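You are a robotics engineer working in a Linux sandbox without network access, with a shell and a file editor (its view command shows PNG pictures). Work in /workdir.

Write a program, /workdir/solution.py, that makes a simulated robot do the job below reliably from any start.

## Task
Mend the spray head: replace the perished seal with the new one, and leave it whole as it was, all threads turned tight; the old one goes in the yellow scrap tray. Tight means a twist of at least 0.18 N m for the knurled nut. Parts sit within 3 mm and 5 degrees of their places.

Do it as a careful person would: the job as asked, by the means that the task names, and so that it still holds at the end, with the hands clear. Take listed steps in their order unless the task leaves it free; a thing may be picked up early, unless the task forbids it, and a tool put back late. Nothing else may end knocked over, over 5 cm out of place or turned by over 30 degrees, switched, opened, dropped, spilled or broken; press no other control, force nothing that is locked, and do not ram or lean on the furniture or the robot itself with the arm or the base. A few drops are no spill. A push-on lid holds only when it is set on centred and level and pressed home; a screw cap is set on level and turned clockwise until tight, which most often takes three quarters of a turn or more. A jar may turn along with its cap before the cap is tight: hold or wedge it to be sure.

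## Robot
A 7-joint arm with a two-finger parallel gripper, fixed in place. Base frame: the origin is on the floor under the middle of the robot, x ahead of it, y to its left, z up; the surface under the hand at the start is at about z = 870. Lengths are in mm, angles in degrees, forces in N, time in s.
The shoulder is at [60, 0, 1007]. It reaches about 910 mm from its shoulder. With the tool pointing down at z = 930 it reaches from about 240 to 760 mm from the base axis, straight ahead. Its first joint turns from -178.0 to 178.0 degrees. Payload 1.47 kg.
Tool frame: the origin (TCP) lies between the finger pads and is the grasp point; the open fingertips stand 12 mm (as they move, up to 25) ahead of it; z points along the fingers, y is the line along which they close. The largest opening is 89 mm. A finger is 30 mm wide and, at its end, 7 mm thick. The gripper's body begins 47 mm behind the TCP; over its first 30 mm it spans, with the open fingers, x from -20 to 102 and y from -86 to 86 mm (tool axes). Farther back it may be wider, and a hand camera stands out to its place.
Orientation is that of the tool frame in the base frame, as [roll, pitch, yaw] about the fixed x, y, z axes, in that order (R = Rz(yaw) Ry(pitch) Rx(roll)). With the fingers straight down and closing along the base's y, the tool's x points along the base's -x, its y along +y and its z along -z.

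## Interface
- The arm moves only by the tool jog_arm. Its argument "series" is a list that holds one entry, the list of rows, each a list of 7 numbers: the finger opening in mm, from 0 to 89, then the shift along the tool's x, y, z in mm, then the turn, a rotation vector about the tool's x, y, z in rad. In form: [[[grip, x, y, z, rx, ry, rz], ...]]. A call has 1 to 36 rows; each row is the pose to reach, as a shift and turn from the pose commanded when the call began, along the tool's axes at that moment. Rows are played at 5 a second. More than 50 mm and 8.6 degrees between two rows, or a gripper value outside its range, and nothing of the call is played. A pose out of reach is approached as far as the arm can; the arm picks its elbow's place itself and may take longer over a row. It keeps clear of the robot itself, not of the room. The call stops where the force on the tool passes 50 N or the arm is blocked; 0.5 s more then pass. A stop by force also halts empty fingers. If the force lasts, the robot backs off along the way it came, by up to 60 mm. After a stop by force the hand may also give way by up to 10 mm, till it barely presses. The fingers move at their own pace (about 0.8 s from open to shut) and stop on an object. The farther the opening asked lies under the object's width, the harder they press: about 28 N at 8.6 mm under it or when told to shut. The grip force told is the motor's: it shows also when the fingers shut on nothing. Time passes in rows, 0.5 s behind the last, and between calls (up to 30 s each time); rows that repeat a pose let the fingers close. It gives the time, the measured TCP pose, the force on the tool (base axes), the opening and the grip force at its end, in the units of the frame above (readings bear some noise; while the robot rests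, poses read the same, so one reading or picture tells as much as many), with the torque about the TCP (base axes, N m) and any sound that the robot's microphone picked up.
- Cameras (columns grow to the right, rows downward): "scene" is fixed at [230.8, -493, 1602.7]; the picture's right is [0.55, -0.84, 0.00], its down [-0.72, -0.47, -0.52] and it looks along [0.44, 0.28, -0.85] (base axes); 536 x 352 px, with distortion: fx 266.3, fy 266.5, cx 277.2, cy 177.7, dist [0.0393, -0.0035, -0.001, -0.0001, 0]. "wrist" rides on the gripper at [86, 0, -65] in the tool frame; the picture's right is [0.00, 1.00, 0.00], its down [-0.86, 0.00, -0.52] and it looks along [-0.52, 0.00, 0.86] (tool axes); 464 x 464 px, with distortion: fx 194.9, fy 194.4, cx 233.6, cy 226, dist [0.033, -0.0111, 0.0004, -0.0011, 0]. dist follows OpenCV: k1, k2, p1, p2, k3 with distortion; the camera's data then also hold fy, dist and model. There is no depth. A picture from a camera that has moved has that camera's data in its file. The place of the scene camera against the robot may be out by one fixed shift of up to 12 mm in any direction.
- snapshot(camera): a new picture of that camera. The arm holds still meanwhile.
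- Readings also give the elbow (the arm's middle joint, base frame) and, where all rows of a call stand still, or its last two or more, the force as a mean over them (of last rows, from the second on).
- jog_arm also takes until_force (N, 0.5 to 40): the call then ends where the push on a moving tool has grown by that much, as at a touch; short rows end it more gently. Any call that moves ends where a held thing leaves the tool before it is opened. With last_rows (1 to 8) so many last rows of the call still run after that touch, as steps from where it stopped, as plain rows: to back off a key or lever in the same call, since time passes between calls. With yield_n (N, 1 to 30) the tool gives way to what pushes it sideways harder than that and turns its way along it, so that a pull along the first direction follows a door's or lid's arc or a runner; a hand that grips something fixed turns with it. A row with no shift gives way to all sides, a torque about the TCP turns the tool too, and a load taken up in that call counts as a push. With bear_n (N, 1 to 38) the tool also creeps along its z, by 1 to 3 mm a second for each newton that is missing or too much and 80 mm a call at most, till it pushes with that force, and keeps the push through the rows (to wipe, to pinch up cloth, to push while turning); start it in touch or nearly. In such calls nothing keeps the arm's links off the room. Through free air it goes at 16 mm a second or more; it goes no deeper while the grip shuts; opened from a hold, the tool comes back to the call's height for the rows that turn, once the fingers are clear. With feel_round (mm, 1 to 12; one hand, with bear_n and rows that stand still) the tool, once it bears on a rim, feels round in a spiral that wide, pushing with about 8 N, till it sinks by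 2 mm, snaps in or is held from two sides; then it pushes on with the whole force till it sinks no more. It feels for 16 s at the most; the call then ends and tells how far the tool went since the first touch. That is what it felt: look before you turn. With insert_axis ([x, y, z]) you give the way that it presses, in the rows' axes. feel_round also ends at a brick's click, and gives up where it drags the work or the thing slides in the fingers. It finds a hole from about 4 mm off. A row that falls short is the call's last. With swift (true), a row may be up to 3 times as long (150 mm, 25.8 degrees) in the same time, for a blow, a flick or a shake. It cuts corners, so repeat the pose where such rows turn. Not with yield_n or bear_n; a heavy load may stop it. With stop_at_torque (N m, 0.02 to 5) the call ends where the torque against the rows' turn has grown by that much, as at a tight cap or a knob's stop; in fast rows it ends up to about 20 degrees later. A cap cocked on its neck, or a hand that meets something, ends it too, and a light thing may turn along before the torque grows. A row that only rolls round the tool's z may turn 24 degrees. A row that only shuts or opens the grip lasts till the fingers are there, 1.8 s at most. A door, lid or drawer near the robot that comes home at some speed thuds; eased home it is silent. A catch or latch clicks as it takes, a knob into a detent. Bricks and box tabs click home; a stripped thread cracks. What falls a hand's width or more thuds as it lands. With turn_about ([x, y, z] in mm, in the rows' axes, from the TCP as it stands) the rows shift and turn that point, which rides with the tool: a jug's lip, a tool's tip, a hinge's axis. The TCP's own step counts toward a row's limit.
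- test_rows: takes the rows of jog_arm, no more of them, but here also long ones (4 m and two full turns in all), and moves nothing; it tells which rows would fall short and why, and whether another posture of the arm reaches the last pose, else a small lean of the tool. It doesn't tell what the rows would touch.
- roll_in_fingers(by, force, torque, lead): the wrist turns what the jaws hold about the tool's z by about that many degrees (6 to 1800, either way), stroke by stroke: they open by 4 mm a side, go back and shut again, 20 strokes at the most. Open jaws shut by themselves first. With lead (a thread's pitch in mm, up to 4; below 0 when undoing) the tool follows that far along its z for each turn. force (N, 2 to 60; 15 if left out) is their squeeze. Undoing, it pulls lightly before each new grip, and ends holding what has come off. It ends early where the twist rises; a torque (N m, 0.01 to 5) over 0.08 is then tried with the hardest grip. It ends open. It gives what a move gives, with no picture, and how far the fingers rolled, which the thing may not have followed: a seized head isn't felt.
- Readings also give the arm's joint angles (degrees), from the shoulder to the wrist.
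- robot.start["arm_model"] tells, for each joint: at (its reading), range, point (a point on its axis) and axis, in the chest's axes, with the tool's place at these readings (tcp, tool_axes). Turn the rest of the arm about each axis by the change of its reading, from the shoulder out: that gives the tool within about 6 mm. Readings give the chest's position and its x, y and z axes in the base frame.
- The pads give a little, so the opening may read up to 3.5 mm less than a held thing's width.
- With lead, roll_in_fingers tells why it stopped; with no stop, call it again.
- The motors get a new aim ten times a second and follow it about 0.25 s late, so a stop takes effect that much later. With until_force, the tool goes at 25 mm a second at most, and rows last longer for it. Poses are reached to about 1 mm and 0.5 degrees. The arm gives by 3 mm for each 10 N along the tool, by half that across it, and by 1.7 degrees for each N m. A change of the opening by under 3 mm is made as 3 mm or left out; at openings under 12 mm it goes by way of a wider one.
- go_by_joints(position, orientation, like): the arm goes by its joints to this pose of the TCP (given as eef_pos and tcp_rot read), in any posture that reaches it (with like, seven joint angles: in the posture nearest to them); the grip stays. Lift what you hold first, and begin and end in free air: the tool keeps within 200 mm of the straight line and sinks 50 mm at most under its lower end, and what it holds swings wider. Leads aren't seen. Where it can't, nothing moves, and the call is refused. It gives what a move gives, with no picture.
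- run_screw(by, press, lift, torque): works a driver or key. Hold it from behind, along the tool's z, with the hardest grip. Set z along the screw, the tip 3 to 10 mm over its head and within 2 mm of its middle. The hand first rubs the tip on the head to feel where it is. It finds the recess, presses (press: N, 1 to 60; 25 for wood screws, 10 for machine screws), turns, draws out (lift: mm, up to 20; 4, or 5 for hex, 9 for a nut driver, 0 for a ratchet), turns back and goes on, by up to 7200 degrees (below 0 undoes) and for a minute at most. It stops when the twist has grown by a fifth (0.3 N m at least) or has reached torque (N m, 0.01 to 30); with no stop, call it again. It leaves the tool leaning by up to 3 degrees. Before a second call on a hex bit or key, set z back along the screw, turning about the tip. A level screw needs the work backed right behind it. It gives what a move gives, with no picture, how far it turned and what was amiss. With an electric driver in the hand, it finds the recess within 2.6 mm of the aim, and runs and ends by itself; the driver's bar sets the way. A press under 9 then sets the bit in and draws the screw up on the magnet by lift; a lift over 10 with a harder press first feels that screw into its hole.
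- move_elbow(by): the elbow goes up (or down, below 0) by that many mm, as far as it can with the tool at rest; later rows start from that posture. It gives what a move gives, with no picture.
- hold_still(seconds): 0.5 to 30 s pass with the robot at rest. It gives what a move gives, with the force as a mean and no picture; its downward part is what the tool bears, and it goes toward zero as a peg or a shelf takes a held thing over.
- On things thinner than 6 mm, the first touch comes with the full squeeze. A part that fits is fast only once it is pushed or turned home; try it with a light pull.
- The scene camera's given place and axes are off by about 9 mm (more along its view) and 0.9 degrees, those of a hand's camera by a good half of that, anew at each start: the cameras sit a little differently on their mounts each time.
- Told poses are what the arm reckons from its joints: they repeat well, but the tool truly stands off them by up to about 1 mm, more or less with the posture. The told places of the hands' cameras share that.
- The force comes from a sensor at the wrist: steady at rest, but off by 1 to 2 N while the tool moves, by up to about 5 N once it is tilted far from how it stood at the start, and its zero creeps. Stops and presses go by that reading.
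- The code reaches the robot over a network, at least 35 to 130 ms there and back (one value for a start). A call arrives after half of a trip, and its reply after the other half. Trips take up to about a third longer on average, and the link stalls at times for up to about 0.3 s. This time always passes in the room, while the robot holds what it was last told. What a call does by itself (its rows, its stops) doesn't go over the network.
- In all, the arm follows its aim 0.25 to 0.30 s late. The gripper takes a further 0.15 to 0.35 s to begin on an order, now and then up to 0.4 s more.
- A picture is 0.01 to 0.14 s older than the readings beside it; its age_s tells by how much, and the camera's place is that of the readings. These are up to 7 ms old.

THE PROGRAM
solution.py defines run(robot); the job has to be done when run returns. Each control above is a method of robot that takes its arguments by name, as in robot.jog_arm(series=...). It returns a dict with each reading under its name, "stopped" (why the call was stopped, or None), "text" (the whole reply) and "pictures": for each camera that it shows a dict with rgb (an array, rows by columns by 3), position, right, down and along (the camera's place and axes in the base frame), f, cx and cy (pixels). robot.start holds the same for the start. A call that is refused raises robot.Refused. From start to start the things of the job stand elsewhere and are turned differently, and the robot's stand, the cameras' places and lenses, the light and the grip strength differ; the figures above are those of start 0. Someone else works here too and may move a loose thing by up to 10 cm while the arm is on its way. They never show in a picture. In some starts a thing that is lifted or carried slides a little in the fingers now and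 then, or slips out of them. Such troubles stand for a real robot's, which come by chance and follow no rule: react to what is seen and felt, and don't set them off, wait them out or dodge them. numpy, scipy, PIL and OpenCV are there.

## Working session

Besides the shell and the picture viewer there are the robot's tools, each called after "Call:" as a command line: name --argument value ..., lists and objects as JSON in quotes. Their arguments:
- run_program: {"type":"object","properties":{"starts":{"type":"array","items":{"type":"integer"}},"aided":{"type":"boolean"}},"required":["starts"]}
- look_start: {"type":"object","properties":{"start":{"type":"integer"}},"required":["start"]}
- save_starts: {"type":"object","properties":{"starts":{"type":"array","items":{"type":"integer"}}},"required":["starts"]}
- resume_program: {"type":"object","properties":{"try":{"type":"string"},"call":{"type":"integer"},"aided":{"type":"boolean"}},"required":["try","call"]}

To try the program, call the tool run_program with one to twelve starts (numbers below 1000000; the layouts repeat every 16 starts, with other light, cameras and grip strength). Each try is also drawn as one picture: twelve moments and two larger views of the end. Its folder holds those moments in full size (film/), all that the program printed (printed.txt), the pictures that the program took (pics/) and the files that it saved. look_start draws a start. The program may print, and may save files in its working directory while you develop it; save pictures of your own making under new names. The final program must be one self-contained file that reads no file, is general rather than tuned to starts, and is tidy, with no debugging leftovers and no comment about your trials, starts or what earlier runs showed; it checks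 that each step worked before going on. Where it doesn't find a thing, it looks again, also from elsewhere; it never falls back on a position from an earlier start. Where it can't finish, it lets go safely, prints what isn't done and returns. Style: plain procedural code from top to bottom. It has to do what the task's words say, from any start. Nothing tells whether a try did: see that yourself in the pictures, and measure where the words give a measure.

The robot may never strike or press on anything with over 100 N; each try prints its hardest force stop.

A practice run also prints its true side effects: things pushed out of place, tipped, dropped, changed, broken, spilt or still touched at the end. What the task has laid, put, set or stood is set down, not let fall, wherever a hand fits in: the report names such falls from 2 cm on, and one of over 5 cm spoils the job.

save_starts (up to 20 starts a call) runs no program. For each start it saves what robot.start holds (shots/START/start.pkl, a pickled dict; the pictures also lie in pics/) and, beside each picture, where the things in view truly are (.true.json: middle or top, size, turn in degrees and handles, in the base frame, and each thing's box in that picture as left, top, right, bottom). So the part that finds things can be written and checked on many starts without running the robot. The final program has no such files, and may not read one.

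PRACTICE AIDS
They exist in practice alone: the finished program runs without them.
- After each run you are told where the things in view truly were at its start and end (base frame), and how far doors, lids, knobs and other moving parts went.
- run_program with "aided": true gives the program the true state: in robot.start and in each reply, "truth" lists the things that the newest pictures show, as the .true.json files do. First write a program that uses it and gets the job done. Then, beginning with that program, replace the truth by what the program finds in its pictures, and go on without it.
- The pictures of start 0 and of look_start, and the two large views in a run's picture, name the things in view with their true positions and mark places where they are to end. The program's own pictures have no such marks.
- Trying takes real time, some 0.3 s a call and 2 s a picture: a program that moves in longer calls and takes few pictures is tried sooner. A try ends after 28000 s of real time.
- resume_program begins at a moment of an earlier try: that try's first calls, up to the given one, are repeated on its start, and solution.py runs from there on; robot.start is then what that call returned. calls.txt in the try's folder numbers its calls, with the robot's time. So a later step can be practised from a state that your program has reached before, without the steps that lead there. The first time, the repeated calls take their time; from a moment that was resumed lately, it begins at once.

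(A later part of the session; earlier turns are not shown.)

Call:
run_program --starts '[220,209,210,211,213,215,217,222]' --aided true

```text
start 220: the program ran to its end; ended at 393 s after 217 calls; force stops 0; side effects: none; picture: runs/029_start220/film.png
truly, at the start (base frame, mm): spray head middle [657.0, -130.0, 926.0], turned -136.0 degrees; new seal middle [602.0, -232.0, 891.0], turned -135.0 degrees; spray plate middle [657.0, -130.0, 950.0], turned -136.0 degrees; guard ring middle [657.0, -130.0, 955.0], turned -136.0 degrees; knurled nut middle [657.0, -130.0, 968.0], turned -136.0 degrees; yellow scrap tray top [621.0, -307.0, 879.0], turned 136.0 degrees; repair board middle [640.0, -145.0, 882.0], turned -135.0 degrees; steel parts dish middle [354.0, -283.0, 891.0], turned -135.0 degrees
truly, at the end (base frame, mm): spray head middle [657.0, -129.0, 926.0], turned -136.0 degrees; new seal middle [603.0, -232.0, 891.0], turned -135.0 degrees; spray plate middle [657.0, -129.0, 950.0], turned -136.0 degrees; guard ring middle [657.0, -129.0, 955.0], turned -136.0 degrees; knurled nut middle [628.0, -72.0, 889.0], turned -44.0 degrees; yellow scrap tray top [622.0, -308.0, 879.0], turned 135.0 degrees; repair board middle [640.0, -145.0, 882.0], turned -135.0 degrees; scrap tray middle [622.0, -308.0, 884.0], turned 135.0 degrees; laundry plug fuse drawer middle [856.0, -233.0, 1030.0], slid to -0.0 (shut 0.0, open 135.0); urn lid knob drawer middle [856.0, -233.0, 1115.0], slid to 0.0 (shut 0.0, open 135.0); steel parts dish middle [354.0, -283.0, 891.0], turned -135.0 degrees; spray head leaflet middle [884.0, 236.0, 1003.0], turned -140.0 degrees; laundry control knob drawer middle [728.0, -361.0, 1030.0], slid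 to 0.0 (shut 0.0, open 135.0); peeler control knob drawer middle [856.0, -233.0, 1200.0], slid to 0.0 (shut 0.0, open 135.0); urn control knob drawer middle [728.0, -361.0, 1115.0], slid to -0.0 (shut 0.0, open 135.0); peeler hose tail drawer middle [728.0, -361.0, 1200.0], slid to 0.0 (shut 0.0, open 135.0)
truly, parts that move: peeler table foot drawer slides from 0 (shut) to 135 (open) mm: 0 at the start, 0 to 0 on the way, 0 at the end; urn plug fuse drawer slides from 0 (shut) to 135 (open) mm: 0 at the start, 0 to 0 on the way, 0 at the end; sink table foot drawer slides from 0 (shut) to 135 (open) mm: 0 at the start, 0 to 0 on the way, 0 at the end; laundry plug fuse drawer slides from 0 (shut) to 135 (open) mm: -0 at the start, -0 to -0 on the way, -0 at the end; urn lid knob drawer slides from 0 (shut) to 135 (open) mm: 0 at the start, 0 to 0 on the way, 0 at the end; laundry control knob drawer slides from 0 (shut) to 135 (open) mm: 0 at the start, 0 to 0 on the way, 0 at the end; urn control knob drawer slides from 0 (shut) to 135 (open) mm: -0 at the start, -0 to -0 on the way, -0 at the end; peeler control knob drawer slides from 0 (shut) to 135 (open) mm: 0 at the start, 0 to 0 on the way, 0 at the end
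[('disc', 'park'), ('nut', 'park'), ('plate', 'park')]
the nut slipped out of the fingers; trying again
the nut was not caught; trying again
the nut was not caught; trying again
the nut was not caught; trying again
the nut was not caught; trying again
the nut was not caught; trying again
the nut was not caught; trying again
the nut was not caught; trying again
the nut was not caught; trying again
the nut was not caught; trying again
the nut was not caught; trying again
the nut was not caught; trying again
the nut was not caught; trying again
the nut was not caught; trying again
Not done: the nut could not be put in its place.
t 392.7 real 747 cpu 54

start 209: the program ran to its end; ended at 387 s after 211 calls; force stops 0; side effects: none; picture: runs/029_start209/film.png
truly, at the start (base frame, mm): spray head middle [614.0, -161.0, 926.0], turned -145.0 degrees; new seal middle [567.0, -267.0, 891.0], turned -135.0 degrees; spray plate middle [614.0, -161.0, 950.0], turned -145.0 degrees; guard ring middle [614.0, -161.0, 955.0], turned -145.0 degrees; knurled nut middle [614.0, -161.0, 968.0], turned -145.0 degrees; yellow scrap tray top [488.0, -297.0, 882.0], turned -135.0 degrees; steel parts dish middle [318.0, -318.0, 891.0], turned -135.0 degrees; scrap tray middle [488.0, -297.0, 887.0], turned -135.0 degrees; peeler table foot drawer middle [566.0, -523.0, 1200.0], slid to 0.0 (shut 0.0, open 135.0); urn plug fuse drawer middle [566.0, -523.0, 1115.0], slid to 0.0 (shut 0.0, open 135.0); sink table foot drawer middle [566.0, -523.0, 1285.0], slid to 0.0 (shut 0.0, open 135.0); laundry table foot drawer middle [566.0, -523.0, 1030.0], slid to 0.0 (shut 0.0, open 135.0); peeler tap washer drawer middle [438.0, -651.0, 1200.0], slid to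 0.0 (shut 0.0, open 135.0); urn tap aerator drawer middle [438.0, -651.0, 1115.0], slid to 0.0 (shut 0.0, open 135.0); sink control knob drawer middle [438.0, -651.0, 1285.0], slid to -0.0 (shut 0.0, open 135.0); laundry lamp starter drawer middle [438.0, -651.0, 1030.0], slid to 0.0 (shut 0.0, open 135.0)
truly, at the end (base frame, mm): spray head middle [613.0, -161.0, 926.0], turned -145.0 degrees; new seal middle [581.0, -228.0, 892.0], turned -131.0 degrees; swirl disc middle [382.0, -176.0, 874.0], turned -145.0 degrees; spray plate middle [563.0, 12.0, 880.0], turned -6.0 degrees; guard ring middle [454.0, -105.0, 879.0], turned -144.0 degrees; knurled nut middle [481.0, -41.0, 878.0], turned -66.0 degrees; perished seal middle [486.0, -298.0, 886.0], turned 7.0 degrees; yellow scrap tray top [487.0, -297.0, 882.0], turned -135.0 degrees; scrap tray middle [487.0, -297.0, 887.0], turned -135.0 degrees; repair board middle [604.0, -180.0, 882.0], turned -135.0 degrees; steel parts dish middle [318.0, -318.0, 891.0], turned -135.0 degrees; laundry control knob drawer middle [693.0, -396.0, 1030.0], slid to 0.0 (shut 0.0, open 135.0); urn control knob drawer middle [693.0, -396.0, 1115.0], slid to -0.0 (shut 0.0, open 135.0); peeler hose tail drawer middle [693.0, -396.0, 1200.0], slid to 0.0 (shut 0.0, open 135.0); laundry table foot drawer middle [566.0, -523.0, 1030.0], slid to 0.0 (shut 0.0, open 135.0); urn plug fuse drawer middle [566.0, -523.0, 1115.0], slid to 0.0 (shut 0.0, open 135.0)
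truly, parts that move: peeler table foot drawer slides from 0 (shut) to 135 (open) mm: 0 at the start, 0 to 0 on the way, 0 at the end; urn plug fuse drawer slides from 0 (shut) to 135 (open) mm: 0 at the start, 0 to 0 on the way, 0 at the end; sink table foot drawer slides from 0 (shut) to 135 (open) mm: 0 at the start, 0 to 0 on the way, 0 at the end; laundry table foot drawer slides from 0 (shut) to 135 (open) mm: 0 at the start, 0 to 0 on the way, 0 at the end; peeler tap washer drawer slides from 0 (shut) to 135 (open) mm: 0 at the start, 0 to 0 on the way, 0 at the end; urn tap aerator drawer slides from 0 (shut) to 135 (open) mm: 0 at the start, 0 to 0 on the way, 0 at the end; sink control knob drawer slides from 0 (shut) to 135 (open) mm: -0 at the start, -0 to -0 on the way, -0 at the end; laundry lamp starter drawer slides from 0 (shut) to 135 (open) mm: 0 at the start, 0 to 0 on the way, 0 at the end
[('old seal', 'scrap'), ('new seal', 'fit'), ('plate', 'park')]
the plate slipped out of the fingers; trying again
the old seal slipped out of the fingers; trying again
the new seal slipped out of the fingers; trying again
Not done: there is no room for the hand.
t 386.7 real 723 cpu 43

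start 210: the program ran to its end; ended at 494 s after 268 calls; force stops 0; side effects: none; picture: runs/029_start210/film.png
truly, at the start (base frame, mm): spray head middle [563.0, 16.0, 926.0], turned -91.0 degrees; new seal middle [590.0, -88.0, 891.0], turned -90.0 degrees; spray plate middle [563.0, 16.0, 950.0], turned -91.0 degrees; guard ring middle [563.0, 16.0, 955.0], turned -91.0 degrees; knurled nut middle [563.0, 16.0, 968.0], turned -91.0 degrees; yellow scrap tray top [555.0, -165.0, 882.0], turned -90.0 degrees; repair board middle [555.0, 0.0, 882.0], turned -90.0 degrees; scrap tray middle [555.0, -165.0, 887.0], turned -90.0 degrees; peeler hose tail drawer middle [770.0, -90.0, 1200.0], slid to 0.0 (shut 0.0, open 135.0); urn control knob drawer middle [770.0, -90.0, 1115.0], slid to -0.0 (shut 0.0, open 135.0); steel parts dish middle [450.0, -300.0, 891.0], turned -90.0 degrees; sink hose tail drawer middle [770.0, -90.0, 1285.0], slid to 0.0 (shut 0.0, open 135.0); peeler control knob drawer middle [770.0, 90.0, 1200.0], slid to 0.0 (shut 0.0, open 135.0); urn lid knob drawer middle [770.0, 90.0, 1115.0], slid to 0.0 (shut 0.0, open 135.0); laundry control knob drawer middle [770.0, -90.0, 1030.0], slid to 0.0 (shut 0.0, open 135.0); sink sealing ring drawer middle [770.0, 90.0, 1285.0], slid to -0.0 (shut 0.0, open 135.0)
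truly, at the end (base frame, mm): spray head middle [563.0, 15.0, 926.0], turned -91.0 degrees; new seal middle [562.0, 15.0, 944.0], turned -126.0 degrees; swirl disc middle [412.0, -10.0, 874.0], turned 132.0 degrees; spray plate middle [396.0, -159.0, 880.0], turned 18.0 degrees; guard ring middle [417.0, -59.0, 879.0], turned -101.0 degrees; knurled nut middle [417.0, 23.0, 878.0], turned 36.0 degrees; perished seal middle [555.0, -165.0, 886.0], turned -34.0 degrees; yellow scrap tray top [555.0, -166.0, 882.0], turned -90.0 degrees; repair board middle [555.0, -1.0, 882.0], turned -90.0 degrees; scrap tray middle [555.0, -166.0, 887.0], turned -90.0 degrees; steel parts dish middle [450.0, -300.0, 891.0], turned -90.0 degrees
truly, parts that move: peeler hose tail drawer slides from 0 (shut) to 135 (open) mm: 0 at the start, 0 to 0 on the way, 0 at the end; urn control knob drawer slides from 0 (shut) to 135 (open) mm: -0 at the start, -0 to -0 on the way, -0 at the end; sink hose tail drawer slides from 0 (shut) to 135 (open) mm: 0 at the start, 0 to 0 on the way, 0 at the end; peeler control knob drawer slides from 0 (shut) to 135 (open) mm: 0 at the start, 0 to 0 on the way, 0 at the end; urn lid knob drawer slides from 0 (shut) to 135 (open) mm: 0 at the start, 0 to 0 on the way, 0 at the end; laundry control knob drawer slides from 0 (shut) to 135 (open) mm: 0 at the start, 0 to 0 on the way, 0 at the end; sink sealing ring drawer slides from 0 (shut) to 135 (open) mm: -0 at the start, -0 to -0 on the way, -0 at the end; laundry plug fuse drawer slides from 0 (shut) to 135 (open) mm: -0 at the start, -0 to -0 on the way, -0 at the end
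[('disc', 'fit'), ('plate', 'park'), ('plate', 'fit')]
the plate slipped out of the fingers; trying again
the disc slipped out of the fingers; trying again
Not done: there is no free spot for the disc.
t 494.3 real 969 cpu 79

start 211: the program ran to its end; ended at 803 s after 448 calls; force stops 0; side effects: none; picture: runs/029_start211/film.png
truly, at the start (base frame, mm): spray head middle [510.0, -359.0, 926.0], turned -141.0 degrees; new seal middle [426.0, -479.0, 891.0], turned -135.0 degrees; spray plate middle [510.0, -359.0, 950.0], turned -141.0 degrees; guard ring middle [510.0, -359.0, 955.0], turned -141.0 degrees; knurled nut middle [510.0, -359.0, 968.0], turned -141.0 degrees; yellow scrap tray top [346.0, -509.0, 882.0], turned -135.0 degrees; spray head leaflet middle [749.0, -62.0, 1003.0], turned -126.0 degrees
truly, at the end (base frame, mm): spray head middle [509.0, -361.0, 926.0], turned -141.0 degrees; spray plate middle [509.0, -362.0, 950.0], turned 92.0 degrees; guard ring middle [509.0, -362.0, 955.0], turned -143.0 degrees; knurled nut middle [509.0, -361.0, 968.0], turned -128.0 degrees; perished seal middle [345.0, -510.0, 886.0], turned 178.0 degrees; yellow scrap tray top [346.0, -510.0, 882.0], turned -135.0 degrees; repair board middle [463.0, -393.0, 882.0], turned -135.0 degrees; scrap tray middle [346.0, -510.0, 887.0], turned -135.0 degrees; laundry plug fuse drawer middle [679.0, -481.0, 1030.0], slid to -0.0 (shut 0.0, open 135.0); urn lid knob drawer middle [679.0, -481.0, 1115.0], slid to 0.0 (shut 0.0, open 135.0); peeler control knob drawer middle [679.0, -481.0, 1200.0], slid to 0.0 (shut 0.0, open 135.0); laundry control knob drawer middle [552.0, -608.0, 1030.0], slid to 0.0 (shut 0.0, open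 135.0); urn control knob drawer middle [552.0, -608.0, 1115.0], slid to -0.0 (shut 0.0, open 135.0); peeler hose tail drawer middle [552.0, -608.0, 1200.0], slid to 0.0 (shut 0.0, open 135.0); laundry sealing ring drawer middle [806.0, -354.0, 1030.0], slid to 0.0 (shut 0.0, open 135.0); urn sealing ring drawer middle [806.0, -354.0, 1115.0], slid to 0.0 (shut 0.0, open 135.0)
truly, parts that move: laundry plug fuse drawer slides from 0 (shut) to 135 (open) mm: -0 at the start, -0 to -0 on the way, -0 at the end; urn lid knob drawer slides from 0 (shut) to 135 (open) mm: 0 at the start, 0 to 0 on the way, 0 at the end; laundry control knob drawer slides from 0 (shut) to 135 (open) mm: 0 at the start, 0 to 0 on the way, 0 at the end; urn control knob drawer slides from 0 (shut) to 135 (open) mm: -0 at the start, -0 to -0 on the way, -0 at the end; peeler control knob drawer slides from 0 (shut) to 135 (open) mm: 0 at the start, 0 to 0 on the way, 0 at the end; peeler hose tail drawer slides from 0 (shut) to 135 (open) mm: 0 at the start, 0 to 0 on the way, 0 at the end; laundry sealing ring drawer slides from 0 (shut) to 135 (open) mm: 0 at the start, 0 to 0 on the way, 0 at the end; urn sealing ring drawer slides from 0 (shut) to 135 (open) mm: 0 at the start, 0 to 0 on the way, 0 at the end
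[('disc', 'park'), ('old seal', 'scrap'), ('plate', 'fit')]
the disc slipped out of the fingers; trying again
the old seal slipped out of the fingers; trying again
the disc slipped out of the fingers; trying again
the plate slipped out of the fingers; trying again
the plate slipped out of the fingers; trying again
the plate slipped out of the fingers; trying again
The spray head is mended.
t 802.9 real 1508 cpu 95

start 213: the program ran to its end; ended at 457 s after 263 calls; force stops 0; side effects: none; picture: runs/029_start213/film.png
truly, at the start (base frame, mm): spray head middle [432.0, -441.0, 926.0], turned -133.0 degrees; new seal middle [355.0, -550.0, 891.0], turned -135.0 degrees; spray plate middle [432.0, -441.0, 950.0], turned -133.0 degrees; guard ring middle [432.0, -441.0, 955.0], turned -133.0 degrees; knurled nut middle [433.0, -441.0, 968.0], turned -133.0 degrees; yellow scrap tray top [276.0, -580.0, 882.0], turned -135.0 degrees; steel parts dish middle [106.0, -601.0, 891.0], turned -135.0 degrees; scrap tray middle [276.0, -580.0, 887.0], turned -135.0 degrees
truly, at the end (base frame, mm): spray head middle [433.0, -440.0, 926.0], turned -133.0 degrees; spray plate middle [432.0, -441.0, 950.0], turned 45.0 degrees; guard ring middle [385.0, -275.0, 879.0], turned -121.0 degrees; knurled nut middle [315.0, -314.0, 878.0], turned -39.0 degrees; perished seal middle [277.0, -578.0, 886.0], turned -74.0 degrees; yellow scrap tray top [276.0, -580.0, 882.0], turned -135.0 degrees; repair board middle [392.0, -463.0, 882.0], turned -135.0 degrees; scrap tray middle [276.0, -580.0, 887.0], turned -135.0 degrees; spray head leaflet middle [659.0, -119.0, 1003.0], turned -138.0 degrees
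truly, parts that move: peeler control knob drawer slides from 0 (shut) to 135 (open) mm: 0 at the start, 0 to 0 on the way, 0 at the end; laundry plug fuse drawer slides from 0 (shut) to 135 (open) mm: -0 at the start, -0 to -0 on the way, -0 at the end; urn lid knob drawer slides from 0 (shut) to 135 (open) mm: 0 at the start, 0 to 0 on the way, 0 at the end; laundry control knob drawer slides from 0 (shut) to 135 (open) mm: 0 at the start, 0 to 0 on the way, 0 at the end; urn control knob drawer slides from 0 (shut) to 135 (open) mm: -0 at the start, -0 to -0 on the way, -0 at the end; peeler hose tail drawer slides from 0 (shut) to 135 (open) mm: 0 at the start, 0 to 0 on the way, 0 at the end; laundry sealing ring drawer slides from 0 (shut) to 135 (open) mm: 0 at the start, 0 to 0 on the way, 0 at the end; urn sealing ring drawer slides from 0 (shut) to 135 (open) mm: 0 at the start, 0 to 0 on the way, 0 at the end
[('nut', 'park'), ('ring', 'fit'), ('plate', 'park')]
the nut slipped out of the fingers; trying again
the plate slipped out of the fingers; trying again
the ring slipped out of the fingers; trying again
the way is blocked; trying again
the way is blocked; trying again
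the way is blocked; trying again
the way is blocked; trying again
the way is blocked; trying again
the way is blocked; trying again
the way is blocked; trying again
the way is blocked; trying again
the way is blocked; trying again
the way is blocked; trying again
the way is blocked; trying again
the way is blocked; trying again
the way is blocked; trying again
Not done: the ring could not be put in its place.
t 457.3 real 852 cpu 46

start 215: the program ran to its end; ended at 715 s after 352 calls; force stops 0; side effects: none; picture: runs/029_start215/film.png
truly, at the start (base frame, mm): spray head middle [675.0, -250.0, 926.0], turned -125.0 degrees; new seal middle [602.0, -373.0, 891.0], turned -135.0 degrees; spray plate middle [675.0, -250.0, 950.0], turned -125.0 degrees; guard ring middle [675.0, -250.0, 955.0], turned -125.0 degrees; knurled nut middle [675.0, -250.0, 968.0], turned -125.0 degrees; yellow scrap tray top [521.0, -305.0, 882.0], turned -112.0 degrees; scrap tray middle [521.0, -305.0, 887.0], turned -112.0 degrees; steel parts dish middle [354.0, -424.0, 891.0], turned -135.0 degrees; repair board middle [640.0, -286.0, 882.0], turned -135.0 degrees; peeler hose tail drawer middle [728.0, -502.0, 1200.0], slid to 0.0 (shut 0.0, open 135.0); peeler table foot drawer middle [601.0, -629.0, 1200.0], slid to 0.0 (shut 0.0, open 135.0); urn control knob drawer middle [728.0, -502.0, 1115.0], slid to -0.0 (shut 0.0, open 135.0); urn plug fuse drawer middle [601.0, -629.0, 1115.0], slid to 0.0 (shut 0.0, open 135.0); sink hose tail drawer middle [728.0, -502.0, 1285.0], slid to 0.0 (shut 0.0, open 135.0); sink table foot drawer middle [601.0, -629.0, 1285.0], slid to 0.0 (shut 0.0, open 135.0); table foot middle [623.0, -595.0, 1029.0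], turned 114.0 degrees
truly, at the end (base frame, mm): spray head middle [675.0, -250.0, 926.0], turned -125.0 degrees; new seal middle [675.0, -250.0, 944.0], turned -130.0 degrees; swirl disc middle [546.0, -243.0, 874.0], turned -53.0 degrees; spray plate middle [617.0, -73.0, 880.0], turned -174.0 degrees; guard ring middle [517.0, -198.0, 879.0], turned -126.0 degrees; knurled nut middle [573.0, -143.0, 878.0], turned -4.0 degrees; perished seal middle [521.0, -308.0, 886.0], turned -172.0 degrees; yellow scrap tray top [521.0, -307.0, 882.0], turned -110.0 degrees; scrap tray middle [521.0, -307.0, 887.0], turned -110.0 degrees; repair board middle [640.0, -286.0, 882.0], turned -135.0 degrees; steel parts dish middle [354.0, -424.0, 891.0], turned -135.0 degrees; laundry control knob drawer middle [728.0, -502.0, 1030.0], slid to 0.0 (shut 0.0, open 135.0); urn control knob drawer middle [728.0, -502.0, 1115.0], slid to -0.0 (shut 0.0, open 135.0); laundry plug fuse drawer middle [856.0, -375.0, 1030.0], slid to -0.0 (shut 0.0, open 135.0); urn lid knob drawer middle [856.0, -375.0, 1115.0], slid to 0.0 (shut 0.0, open 135.0); peeler hose tail drawer middle [728.0, -502.0, 1200.0], slid to 0.0 (shut 0.0, open 135.0)
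truly, parts that move: peeler hose tail drawer slides from 0 (shut) to 135 (open) mm: 0 at the start, 0 to 0 on the way, 0 at the end; peeler table foot drawer slides from 0 (shut) to 135 (open) mm: 0 at the start, 0 to 0 on the way, 0 at the end; urn control knob drawer slides from 0 (shut) to 135 (open) mm: -0 at the start, -0 to -0 on the way, -0 at the end; urn plug fuse drawer slides from 0 (shut) to 135 (open) mm: 0 at the start, 0 to 0 on the way, 0 at the end; sink hose tail drawer slides from 0 (shut) to 135 (open) mm: 0 at the start, 0 to 0 on the way, 0 at the end; sink table foot drawer slides from 0 (shut) to 135 (open) mm: 0 at the start, 0 to 0 on the way, 0 at the end; laundry plug fuse drawer slides from 0 (shut) to 135 (open) mm: -0 at the start, -0 to -0 on the way, -0 at the end; urn lid knob drawer slides from 0 (shut) to 135 (open) mm: 0 at the start, 0 to 0 on the way, 0 at the end
[('disc', 'park'), ('nut', 'fit'), ('plate', 'fit')]
the disc slipped out of the fingers; trying again
the disc slipped out of the fingers; trying again
the disc was not caught; trying again
the disc was not caught; trying again
the disc was not caught; trying again
the disc was not caught; trying again
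the disc was not caught; trying again
the disc was not caught; trying again
the disc was not caught; trying again
the disc was not caught; trying again
the disc was not caught; trying again
the disc was not caught; trying again
the disc was not caught; trying again
the disc was not caught; trying again
the disc was not caught; trying again
the disc was not caught; trying again
Not done: the disc could not be put in its place.
t 715.1 real 1220 cpu 214

start 217: the program ran to its end; ended at 761 s after 420 calls; force stops 0; side effects: none; picture: runs/029_start217/film.png
truly, at the start (base frame, mm): spray head middle [617.0, -90.0, 926.0], turned -131.0 degrees; new seal middle [567.0, -197.0, 891.0], turned -135.0 degrees; spray plate middle [617.0, -90.0, 950.0], turned -131.0 degrees; guard ring middle [617.0, -90.0, 955.0], turned -131.0 degrees; knurled nut middle [617.0, -90.0, 968.0], turned -131.0 degrees; yellow scrap tray top [496.0, -154.0, 882.0], turned 148.0 degrees; steel parts dish middle [318.0, -247.0, 891.0], turned -135.0 degrees; peeler table foot drawer middle [566.0, -453.0, 1200.0], slid to 0.0 (shut 0.0, open 135.0); urn plug fuse drawer middle [566.0, -453.0, 1115.0], slid to 0.0 (shut 0.0, open 135.0); sink table foot drawer middle [566.0, -453.0, 1285.0], slid to 0.0 (shut 0.0, open 135.0); peeler tap washer drawer middle [438.0, -580.0, 1200.0], slid to 0.0 (shut 0.0, open 135.0); urn tap aerator drawer middle [438.0, -580.0, 1115.0], slid to 0.0 (shut 0.0, open 135.0); laundry table foot drawer middle [566.0, -453.0, 1030.0], slid to 0.0 (shut 0.0, open 135.0); scrap tray middle [496.0, -154.0, 887.0], turned 148.0 degrees; sink control knob drawer middle [438.0, -580.0, 1285.0], slid to -0.0 (shut 0.0, open 135.0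); lamp starter middle [425.0, -580.0, 1028.0], turned 100.0 degrees
truly, at the end (base frame, mm): spray head middle [616.0, -88.0, 926.0], turned -132.0 degrees; spray plate middle [616.0, -88.0, 950.0], turned 79.0 degrees; guard ring middle [617.0, -89.0, 955.0], turned 18.0 degrees; knurled nut middle [616.0, -88.0, 968.0], turned -84.0 degrees; perished seal middle [497.0, -154.0, 886.0], turned -130.0 degrees; yellow scrap tray top [496.0, -153.0, 882.0], turned 148.0 degrees; repair board middle [604.0, -109.0, 882.0], turned -135.0 degrees; scrap tray middle [496.0, -153.0, 887.0], turned 148.0 degrees; laundry plug fuse drawer middle [820.0, -198.0, 1030.0], slid to -0.0 (shut 0.0, open 135.0); urn lid knob drawer middle [820.0, -198.0, 1115.0], slid to 0.0 (shut 0.0, open 135.0); laundry control knob drawer middle [693.0, -325.0, 1030.0], slid to 0.0 (shut 0.0, open 135.0); urn control knob drawer middle [693.0, -325.0, 1115.0], slid to -0.0 (shut 0.0, open 135.0); peeler control knob drawer middle [820.0, -198.0, 1200.0], slid to 0.0 (shut 0.0, open 135.0); steel parts dish middle [318.0, -247.0, 891.0], turned -135.0 degrees; peeler hose tail drawer middle [693.0, -325.0, 1200.0], slid to 0.0 (shut 0.0, open 135.0); sink sealing ring drawer middle [820.0, -198.0, 1285.0], slid to -0.0 (shut 0.0, open 135.0)
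truly, parts that move: peeler table foot drawer slides from 0 (shut) to 135 (open) mm: 0 at the start, 0 to 0 on the way, 0 at the end; urn plug fuse drawer slides from 0 (shut) to 135 (open) mm: 0 at the start, 0 to 0 on the way, 0 at the end; sink table foot drawer slides from 0 (shut) to 135 (open) mm: 0 at the start, 0 to 0 on the way, 0 at the end; peeler tap washer drawer slides from 0 (shut) to 135 (open) mm: 0 at the start, 0 to 0 on the way, 0 at the end; urn tap aerator drawer slides from 0 (shut) to 135 (open) mm: 0 at the start, 0 to 0 on the way, 0 at the end; laundry table foot drawer slides from 0 (shut) to 135 (open) mm: 0 at the start, 0 to 0 on the way, 0 at the end; sink control knob drawer slides from 0 (shut) to 135 (open) mm: -0 at the start, -0 to -0 on the way, -0 at the end; peeler hose tail drawer slides from 0 (shut) to 135 (open) mm: 0 at the start, 0 to 0 on the way, 0 at the end
[('disc', 'park'), ('ring', 'park'), ('plate', 'fit')]
the ring slipped out of the fingers; trying again
the disc slipped out of the fingers; trying again
the plate slipped out of the fingers; trying again
The spray head is mended.
t 761.1 real 1485 cpu 75

start 222: the program ran to its end; ended at 740 s after 491 calls; force stops 0; side effects: none; picture: runs/029_start222/film.png
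truly, at the start (base frame, mm): spray head middle [644.0, -16.0, 926.0], turned -134.0 degrees; new seal middle [532.0, -161.0, 891.0], turned -135.0 degrees; spray plate middle [644.0, -16.0, 950.0], turned -134.0 degrees; guard ring middle [644.0, -16.0, 955.0], turned -134.0 degrees; knurled nut middle [644.0, -16.0, 968.0], turned -134.0 degrees; yellow scrap tray top [502.0, -66.0, 882.0], turned 128.0 degrees; plug fuse middle [506.0, -393.0, 1120.0], turned 97.0 degrees; peeler tap washer drawer middle [403.0, -545.0, 1200.0], slid to 0.0 (shut 0.0, open 135.0); peeler table foot drawer middle [530.0, -417.0, 1200.0], slid to 0.0 (shut 0.0, open 135.0); sink control knob drawer middle [403.0, -545.0, 1285.0], slid to -0.0 (shut 0.0, open 135.0); sink table foot drawer middle [530.0, -417.0, 1285.0], slid to 0.0 (shut 0.0, open 135.0); urn tap aerator drawer middle [403.0, -545.0, 1115.0], slid to 0.0 (shut 0.0, open 135.0); urn plug fuse drawer middle [530.0, -417.0, 1115.0], slid to 0.0 (shut 0.0, open 135.0); steel parts dish middle [283.0, -212.0, 891.0], turned -135.0 degrees; laundry lamp starter drawer middle [403.0, -545.0, 1030.0], slid to 0.0 (shut 0.0, open 135.0); laundry table foot drawer middle [530.0, -417.0, 1030.0], slid to 0.0 (shut 0.0, open 135.0)
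truly, at the end (base frame, mm): spray head middle [645.0, -16.0, 926.0], turned -134.0 degrees; spray plate middle [645.0, -15.0, 950.0], turned -175.0 degrees; guard ring middle [644.0, -16.0, 955.0], turned 157.0 degrees; knurled nut middle [703.0, 194.0, 881.0], turned -36.0 degrees; perished seal middle [503.0, -67.0, 886.0], turned -133.0 degrees; yellow scrap tray top [502.0, -67.0, 882.0], turned 128.0 degrees; scrap tray middle [502.0, -67.0, 887.0], turned 128.0 degrees; steel parts dish middle [283.0, -212.0, 891.0], turned -135.0 degrees
truly, parts that move: peeler tap washer drawer slides from 0 (shut) to 135 (open) mm: 0 at the start, 0 to 0 on the way, 0 at the end; peeler table foot drawer slides from 0 (shut) to 135 (open) mm: 0 at the start, 0 to 0 on the way, 0 at the end; sink control knob drawer slides from 0 (shut) to 135 (open) mm: -0 at the start, -0 to -0 on the way, -0 at the end; sink table foot drawer slides from 0 (shut) to 135 (open) mm: 0 at the start, 0 to 0 on the way, 0 at the end; urn tap aerator drawer slides from 0 (shut) to 135 (open) mm: 0 at the start, 0 to 0 on the way, 0 at the end; urn plug fuse drawer slides from 0 (shut) to 135 (open) mm: 0 at the start, 0 to 0 on the way, 0 at the end; laundry lamp starter drawer slides from 0 (shut) to 135 (open) mm: 0 at the start, 0 to 0 on the way, 0 at the end; laundry table foot drawer slides from 0 (shut) to 135 (open) mm: 0 at the start, 0 to 0 on the way, 0 at the end
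[('ring', 'park'), ('nut', 'fit'), ('plate', 'fit')]
the ring slipped out of the fingers; trying again
the plate slipped out of the fingers; trying again
the nut slipped out of the fingers; trying again
Not done: the nut is lost.
t 740.2 real 1261 cpu 84
```

```bash
cd /workdir; f(){ awk "/$2/{p=1} p" runs/029_start$1/log.txt | grep -v "^travel\|^dab\|^head \|pic " | sed 's/array//g; s/  */ /g' | dev2/lg 160 | head -$3; }; f 220 INJECT 34; echo; echo ======215; awk '/not caught/{c++} {a[NR]=$0} c==1{for(i=NR-32;i<=NR;i++)print a[i]; exit}' runs/029_start215/log.txt | grep -v "^travel\|pic " | sed 's/array//g; s/  */ /g'| dev2/lg 160
```

```text
INJECT nut [ 576.96 -42.62 1022.1 ]
 #79 175.9 7 g38 [576.7, -42.6, 1022.1] F [-0.1, -0.2, -0.4] T 0.0 g 38.0 0.1 {'heard': 'thud'}
>>> the nut slipped out of the fingers; trying again
 #80 177.6 5 g70 [548.7, -13.6, 1031.7] F [0.0, 0.4, -0.4] T -0.01 g 70.0 0.1 
 TRUE knurled nut (624.0, -69.0, 889.0, -41.0, 44)
likely [(0.16, ([ 652., -109., 991.])), (0.65, ([628., -64., 895.])), (0.33, ([596., -64., 905.])), (0.67, ([635., -68., 887.])), (0.31, ([457., 86., 887.]))]
 #82 182.0 3 g70 [653.0, -22.5, 1031.8] F [-0.2, 0.1, 0.1] T -0.01 g 70.0 0.0 
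 #84 183.5 3 g70 [588.7, -85.5, 1031.4] F [-0.1, 0.1, -0.5] T 0.0 g 70.0 0.1 
inspect nut 0.88 [626.73 -63.25 895.07] 43.03
inspect upturned nut 0.67 [626.12 -62.21 898.22] 29.96
stance [435.0, 30.0] room -2.86
 #86 187.9 12 g40 [627.2, -61.9, 936.4] F [-0.9, -0.7, -0.6] T 0.06 g 40.0 0.0 
 #87 189.7 6 g40 u4 [627.5, -61.3, 923.4] F [-1.7, -0.2, -0.1] T 0.08 g 39.6 0.0 stopped in row 6: the force on the tool changed by as much as was aske 
 #88 190.5 1 g40 [627.0, -62.6, 924.4] F [-1.0, -0.9, -0.7] T 0.05 g 40.0 0.1 
 #89 192.0 1 g17 [626.8, -62.0, 925.2] F [-1.2, -0.5, 0.7] T 0.07 g 16.8 0.2 
 #90 193.2 1 g40 [626.7, -61.9, 925.1] F [-1.0, -0.5, -0.6] T 0.07 g 40.0 0.0 
 #91 194.2 1 g40 [627.3, -62.0, 936.2] F [-1.0, -0.6, -1.2] T 0.07 g 40.0 0.1 
>>> the nut was not caught; trying again
 #92 197.4 12 g70 [596.4, -40.2, 1032.1] F [-0.3, 0.0, -0.2] T 0.0 g 70.0 0.1 
 TRUE knurled nut (627.0, -71.0, 889.0, -41.0, 45)
likely [(0.2, ([ 677., -118., 991.])), (0.69, ([635., -68., 887.])), (0.47, ([ 655., -120., 919.])), (0.71, ([635., -67., 887.])), (0.59, ([ 657., -120., 919.])
 #94 201.3 2 g70 [653.5, -21.1, 1032.0] F [-0.5, 0.2, -0.2] T 0.0 g 70.0 0.1 
 #96 202.8 3 g70 [588.9, -84.6, 1031.9] F [-0.4, 0.5, 0.1] T -0.01 g 70.0 0.0 
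inspect nut 0.93 [629.69 -64.74 894.68] 44.5
inspect upturned nut 0.6 [628.48 -63.2 898.66] 32.44
stance [439.0, 30.0] room -3.1
 #98 206.8 11 g40 [628.5, -63.9, 936.2] F [-0.8, -0.5, -0.6] T 0.06 g 40.0 0.0 
 #99 208.5 6 g40 u4 [628.6, -63.4, 925.4] F [-1.9, 0.0, -0.1] T 0.05 g 39.6 0.0 stopped in row 6: the force on the tool changed by as much as was aske 
 #100 209.4 1 g40 [628.4, -63.4, 926.5] F [-0.9, -0.5, -0.6] T 0.05 g 40.0 0.1 
 #101 210.3 1 g40 [628.5, -63.3, 936.5] F [-0.7, -0.4, -0.6] T 0.05 g 40.0 0.1 
>>> the nut was not caught; trying again
 #102 213.3 12 g70 [598.6, -41.9, 1031.9] F [-0.3, 0.0, -0.5] T 0.0 g 70.0 0.1 
likely [(0.19, ([ 678., -119., 991.])), (0.69, ([636., -68., 887.])), (0.45, ([ 655., -120., 919.])), (0.71, ([635., -67., 887.])), (0.58, ([ 658., -120., 919.]
 #104 216.5 2 g70 [652.9, -20.8, 1032.0] F [-0.4, 0.0, -0.3] T 0.0 g 70.0 0.0 

======215
 #176 342.2 1 g31 [603.7, -373.9, 913.3] F [-0.1, -0.1, 0.1] T 0.0 g 34.1 6.8 
 #177 343.9 5 g31 u5 [603.6, -373.8, 933.6] F [0.1, -0.1, -0.1] T -0.01 g 34.1 5.9 
 #178 345.1 3 g31 [603.4, -374.0, 1020.7] F [-0.3, -0.3, -0.6] T -0.01 g 34.1 6.4 
 #179 346.8 5 g31 [676.5, -250.9, 1022.7] F [-0.3, -0.3, 0.7] T -0.01 g 34.1 7.1 
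 #180 347.7 1 g31 [675.8, -250.5, 1006.2] F [-0.1, -0.3, -0.4] T 0.0 g 34.1 6.5 
 TRUE new seal (675.0, -250.0, 984.0, -130.0, 1)
head 0.77 0.84 [-0.18 -0.38 32. ] 0.0
held new seal 0.72 0.63 [-0.29 -0.16 -0. ] free 0.88 [-1.09 -0.31 1.37] [4.57 1.35]
 #182 350.5 8 g31 u4 [676.1, -250.3, 977.3] F [-0.1, -0.1, 0.2] T 0.0 g 34.1 7.0 
 #183 353.9 10 g31 u3 [676.0, -250.6, 969.9] F [0.2, -0.3, 0.3] T 0.0 g 34.1 6.6 
dab new seal [0. 0. 0.] [ 0.1 -0.15 -4.4 ] [0.14 0.11 0. ]
 #184 356.5 12 g31 u3 [675.7, -250.3, 966.1] F [-0.3, -0.2, 0.7] T 0.0 g 34.1 6.5 stopped in row 10: the force on the tool changed by as much as was ask 
fitted off new seal -0.2
 #185 357.7 1 g42 [675.7, -250.3, 966.0] F [-0.3, -0.1, 0.3] T 0.0 g 41.6 0.0 
 #186 359.3 4 g42 [675.9, -249.7, 1006.2] F [0.0, -0.2, 0.1] T -0.01 g 41.6 0.0 
 TRUE new seal (675.0, -250.0, 944.0, -130.0, 0)
head 0.73 0.86 [-0.03 0.1 32. ] 0.02
part new seal 0.78 0.8 [-0.43 0.21 0. ]
===== disc fit after call 187
stance [455.0, 0.0] room 3.07
 #188 361.5 1 g50 [675.9, -250.2, 1022.4] F [-0.1, -0.2, -0.1] T 0.0 g 49.5 0.0 
 #189 363.4 6 g50 [545.3, -244.6, 1022.7] F [-0.2, -0.1, 0.3] T 0.0 g 49.5 0.0 
 #190 364.7 3 g50 [545.4, -245.1, 929.4] F [-0.3, 0.0, 0.9] T 0.0 g 49.5 0.0 
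part disc 0.87 1.0 [-0.19 -0.51 0. ]
 #192 367.4 9 g50 u4 [545.0, -245.2, 901.4] F [-0.1, 0.1, 0.9] T 0.0 g 49.5 0.0 stopped in row 9: the force on the tool changed by as much as was aske 
 #193 368.2 1 g50 [545.0, -245.1, 902.2] F [0.1, 0.0, 0.3] T 0.0 g 49.5 0.1 
 #194 369.4 3 g50 [544.8, -245.1, 928.7] F [-0.3, 0.2, 0.1] T 0.0 g 49.5 0.0 
>>> the disc was not caught; trying again
```

```bash
cd /workdir; g(){ grep -v "^travel\|^dab\|^head \|pic " runs/029_start$1/log.txt | sed 's/array//g; s/  */ /g' | dev2/lg 160 | grep -B$3 -m1 "$2"; }; g 209 "Not done" 14; echo ==== 210; g 210 "Not done" 16; echo ==== 213; grep -B12 -m1 "blocked" runs/029_start213/log.txt | dev2/lg 160; echo ==== 222;  awk "/INJECT nut/{p=1} p" runs/029_start222/log.txt | grep -v "^travel\|^  #\|pic " | sed 's/array//g; s/  */ /g' | cut -c1-190 | head -24; echo ==== 211; grep -B7 "slipped" runs/029_start211/log.txt | grep -v "^travel\|pic " | dev2/lg 150 | tail -42
```

```text
 #199 372.6 5 g45 u4 [566.5, -268.0, 912.2] F [-0.5, -0.3, 0.1] T -0.01 g 45.1 0.1 
 #200 373.8 1 g31 [567.0, -268.3, 912.6] F [-0.5, -0.1, -0.2] T -0.01 g 33.9 6.8 
 #201 375.4 5 g31 u5 [567.0, -268.5, 932.6] F [-0.6, 0.0, -0.3] T -0.01 g 33.9 7.1 
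 #202 376.7 3 g31 [566.9, -267.4, 1021.2] F [-0.4, 0.0, -0.5] T -0.01 g 33.9 6.7 
INJECT new seal [ 584.63 -227.19 1021.76]
 #203 378.3 5 g45 [584.5, -227.2, 1021.9] F [-0.5, 0.0, -0.2] T -0.01 g 44.5 0.1 
>>> the new seal slipped out of the fingers; trying again
 #204 379.9 2 g70 [556.2, -199.0, 1032.4] F [-0.6, -0.1, -0.1] T 0.0 g 69.4 0.0 
 TRUE new seal (581.0, -228.0, 892.0, -131.0, 43)
likely [(0.34, ([ 593., -158., 956.])), (0.75, ([ 585., -233., 886.])), (0.62, ([ 629., -163., 886.]))]
 #206 382.0 2 g70 [603.4, -187.1, 1031.9] F [-0.5, -0.5, -0.1] T 0.01 g 69.4 0.0 
 #208 383.5 3 g70 [538.6, -250.8, 1031.7] F [-0.7, -0.1, 0.2] T 0.0 g 69.4 0.1 
inspect new seal 0.97 [ 578.25 -229.65 895.45] 41.73
stance [386.0, 12.0] room -6.23
>>> Not done: there is no room for the hand.
==== 210
part disc 0.86 1.0 [ 0.04 -0.5 0. ]
 #256 467.8 8 g50 u4 [358.2, 61.2, 895.1] F [0.1, 0.1, 0.4] T 0.0 g 50.4 0.0 
 #257 469.6 1 g31 [358.2, 61.1, 895.2] F [0.3, 0.1, 0.3] T -0.01 g 37.4 21.6 
 #258 471.9 8 g31 u5 [358.3, 60.9, 926.3] F [0.2, 0.1, 0.0] T -0.01 g 37.4 22.0 
 #259 473.2 3 g31 [357.9, 61.2, 1022.0] F [0.1, 0.0, 0.0] T -0.01 g 37.4 22.2 
INJECT disc [ 428.87 44.73 1021.42]
 #260 475.1 6 g50 [428.9, 45.4, 1021.7] F [0.1, 0.0, 0.2] T -0.01 g 50.0 0.1 
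>>> the disc slipped out of the fingers; trying again
 #261 476.8 2 g70 [389.3, 45.9, 1031.1] F [0.3, 0.0, 0.3] T -0.01 g 70.0 0.1 
 TRUE swirl disc (412.0, -10.0, 874.0, 132.0, 180)
 TRUE knurled nut (417.0, 23.0, 878.0, 36.0, 0)
likely [(0.11, ([542., 29., 981.])), (0.23, ([394., -18., 909.])), (0.21, ([409., -35., 909.])), (0.82, ([412., -11., 877.])), (0.24, ([294., 74., 909.]))]
 #263 487.7 1 g70 [391.6, 34.1, 1031.3] F [0.0, -0.1, 0.4] T -0.01 g 70.0 0.0 
 #265 489.2 3 g70 [391.7, -57.1, 1031.6] F [0.1, -0.4, 0.5] T 0.0 g 70.0 0.3 
inspect disc 0.22 [409.21 -0.1 880.04] 35.13
inspect upturned disc 0.79 [411.22 -11.55 878.44] 1.64
>>> Not done: there is no free spot for the disc.
==== 213
likely [(0.12, array([ 427., -420.,  964.])), (0.79, array([ 385., -275.,  888.])), (0.16, array([ 411., -377.,  906.])), (0.57, array([ 387., -275.,  888.])), 
travel 3 needed 8.13 has 8.83
  #257 450.7 3 g70  [366.8, -193.4, 1031.6] F [-0.2, -0.2, -0.1] T 0.02 g 70.0 0.0  
  #258 451.6 1 g70  [388.0, -215.1, 1032.1] F [-0.2, -0.6, 0.0] T 0.02 g 70.0 0.1  
#259 pic 45
travel 0 needed 8.19 has 8.89
  #260 453.0 3 g70  [338.9, -292.7, 1032.1] F [-0.4, -0.4, -0.1] T 0.02 g 70.0 0.1  
#261 pic 46
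inspect ring 0.99 [ 385.26 -274.85  887.14] 1.31
inspect upturned ring 0.53 [ 386.54 -275.55  888.74] 7.11
stance [152.0, 0.0] room 14.74
travel 0 needed -7.06 has -6.36
>>> the way is blocked; trying again
==== 222
INJECT nut [ 586.08 49.5 1021.87]
>>> the nut slipped out of the fingers; trying again
 TRUE knurled nut (703.0, 194.0, 881.0, -36.0, 180)
likely [(0.12, ([627., 6., 991.])), (0.43, ([643., 117., 905.])), (0.43, ([643., 99., 919.])), (0.43, ([636., 108., 919.])), (0.43, ([648., 91., 919.]))]
likely [(0.46, ([629., -2., 991.])), (0.46, ([661., 122., 887.])), (0.45, ([632., 3., 919.])), (0.48, ([666., 117., 887.])), (0.46, ([633., 3., 919.]))]
inspect nut 0.39 [636.63 -11.06 975.55] 5.85
inspect nut 0.21 [627.19 -16.04 915.39] 30.23
inspect upturned nut 0.27 [628.97 -17.07 914.81] 64.59
inspect nut 0.28 [612.54 -1.37 934.22] 58.29
inspect upturned nut 0.15 [628.51 -18.1 915.09] 36.37
likely [(0.43, ([634., -31., 991.])), (0.44, ([643., 123., 905.])), (0.4, ([610., 214., 887.])), (0.45, ([657., 118., 895.])), (0.43, ([589., 199., 919.]))]
inspect nut 0.31 [667.13 117.25 883.85] 36.73
inspect upturned nut 0.35 [667.43 119.08 885.76] 33.5
inspect nut 0.15 [604.46 207.31 909.49] 24.88
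inspect upturned nut 0.17 [600.74 211.23 904.61] 24.7
inspect nut 0.29 [632.45 -12.77 977.78] 22.01
inspect nut 0.2 [596.43 217.83 879.73] 16.89
inspect upturned nut 0.21 [595.51 218.71 884.93] 57.09
likely [(0.21, ([663., -34., 983.])), (0.45, ([631., -27., 919.])), (0.44, ([ 528., -135., 919.])), (0.5, ([631., -27., 919.])), (0.47, ([ 534., -145., 905.]))]
inspect nut 0.18 [626.17 -13.3 912.91] 38.66
inspect upturned nut 0.17 [625.28 -12.5 914.54] 42.95
inspect nut 0.09 [ 534.1 -159.99 888.34] 18.22
inspect upturned nut 0.25 [ 534.24 -150.33 891.91] 51.34
inspect nut 0.15 [625.69 -14.04 913.83] 43.69
==== 211
INJECT disc [ 383.65 -362.09 1021.53]
  #125 233.3 5 g31  [471.3, -361.1, 1021.0] F [0.0, 0.0, -0.9] T -0.01 g 38.4 16.9  
  #126 235.4 7 g50  [383.5, -362.0, 1021.1] F [-0.1, -0.1, -1.0] T 0.0 g 49.7 0.0  
>>> the disc slipped out of the fingers; trying again
--
  #174 340.4 10 g45 u4 [508.6, -359.8, 965.6] F [0.3, 0.1, -0.7] T -0.01 g 45.2 0.1  
  #175 341.6 1 g31  [508.6, -359.8, 965.4] F [0.2, -0.1, -0.7] T -0.01 g 34.1 6.4  
  #176 344.0 9 g31 u5 [508.8, -359.6, 1005.6] F [0.3, -0.3, -0.7] T -0.01 g 34.1 6.8  
  #177 344.9 1 g31  [508.1, -359.2, 1021.3] F [0.1, -0.1, -1.1] T 0.0 g 34.1 6.4  
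INJECT old seal [ 404.53 -458.29 1021.73]
  #178 347.1 8 g45  [404.4, -458.1, 1021.9] F [0.0, -0.2, -0.5] T -0.01 g 44.5 0.1  {'heard': 'thud'}
>>> the old seal slipped out of the fingers; trying again
--
  #233 424.3 8 g50  [264.0, -362.8, 1021.1] F [-0.2, -0.4, -0.4] T 0.01 g 49.7 0.1  
  #234 425.6 3 g50  [264.1, -363.7, 927.1] F [0.1, -0.3, -0.4] T 0.0 g 49.7 0.0  
part disc 0.87 0.99 [ 0.05 -0.88  0.  ]
  #236 427.9 8 g50 u4 [264.2, -363.9, 894.8] F [0.1, -0.3, -0.4] T 0.01 g 49.7 0.0  
  #237 429.7 1 g31  [264.2, -363.9, 894.9] F [0.2, -0.1, -0.3] T 0.01 g 38.4 16.3  
  #238 432.0 8 g31 u5 [264.2, -364.7, 927.8] F [0.0, -0.4, -0.7] T 0.01 g 38.4 0.2  
>>> the disc slipped out of the fingers; trying again
--
  #267 480.6 9 g60 u4 [445.4, -180.3, 898.0] F [-0.3, -0.6, -0.2] T 0.0 g 60.1 0.0  
  #268 482.5 1 g40  [445.4, -180.3, 898.1] F [0.1, -0.4, 0.2] T 0.0 g 48.8 23.7  
  #269 484.7 8 g40 u5 [446.6, -180.0, 931.1] F [-0.1, -0.6, -1.3] T -0.01 g 48.8 23.3  
  #270 486.0 3 g40  [424.8, -158.5, 1020.9] F [-0.3, -0.7, -1.2] T 0.01 g 48.8 23.2  
INJECT plate [ 454.19 -229.67 1021.61]
  #271 487.9 6 g60  [454.7, -229.8, 1021.6] F [0.0, -0.5, -0.5] T 0.01 g 60.5 0.0  {'heard': 'thud'}
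>>> the plate slipped out of the fingers; trying again
--
  #279 502.9 4 g62  [473.2, -247.7, 930.7] F [0.3, -0.5, -0.2] T 0.01 g 62.4 0.1  
  #280 504.9 7 g62 u4 [473.5, -247.6, 903.3] F [0.1, -0.5, -0.4] T 0.0 g 62.4 0.0  
  #281 506.9 1 g40  [473.4, -247.6, 903.1] F [0.2, -0.3, -0.4] T -0.01 g 48.4 25.0  
  #282 509.1 7 g40 u5 [472.9, -247.1, 930.8] F [-0.1, -0.4, -1.0] T 0.0 g 48.4 25.1  
  #283 511.0 6 g40  [446.3, -181.5, 929.9] F [0.0, -0.7, -0.1] T 0.0 g 48.4 0.1  
>>> the plate slipped out of the fingers; trying again
--
part plate 0.73 0.98 [-0.3  -0.22  0.  ]
  #294 533.3 9 g60 u4 [446.7, -178.8, 898.3] F [-0.3, -0.7, -0.2] T -0.01 g 59.5 0.0  
  #295 534.5 1 g40  [446.7, -178.8, 898.4] F [0.1, -0.8, 0.2] T -0.01 g 48.4 23.2  
  #296 536.8 8 g40 u5 [447.1, -179.4, 930.7] F [-0.1, -0.6, -1.0] T 0.0 g 48.4 23.8  
  #297 538.1 3 g40  [425.5, -157.7, 1021.5] F [0.0, -0.7, -0.7] T 0.0 g 39.6 0.1 stopped in row 3: the held thing left the tool; the commanded pose is
>>> the plate slipped out of the fingers; trying again
```

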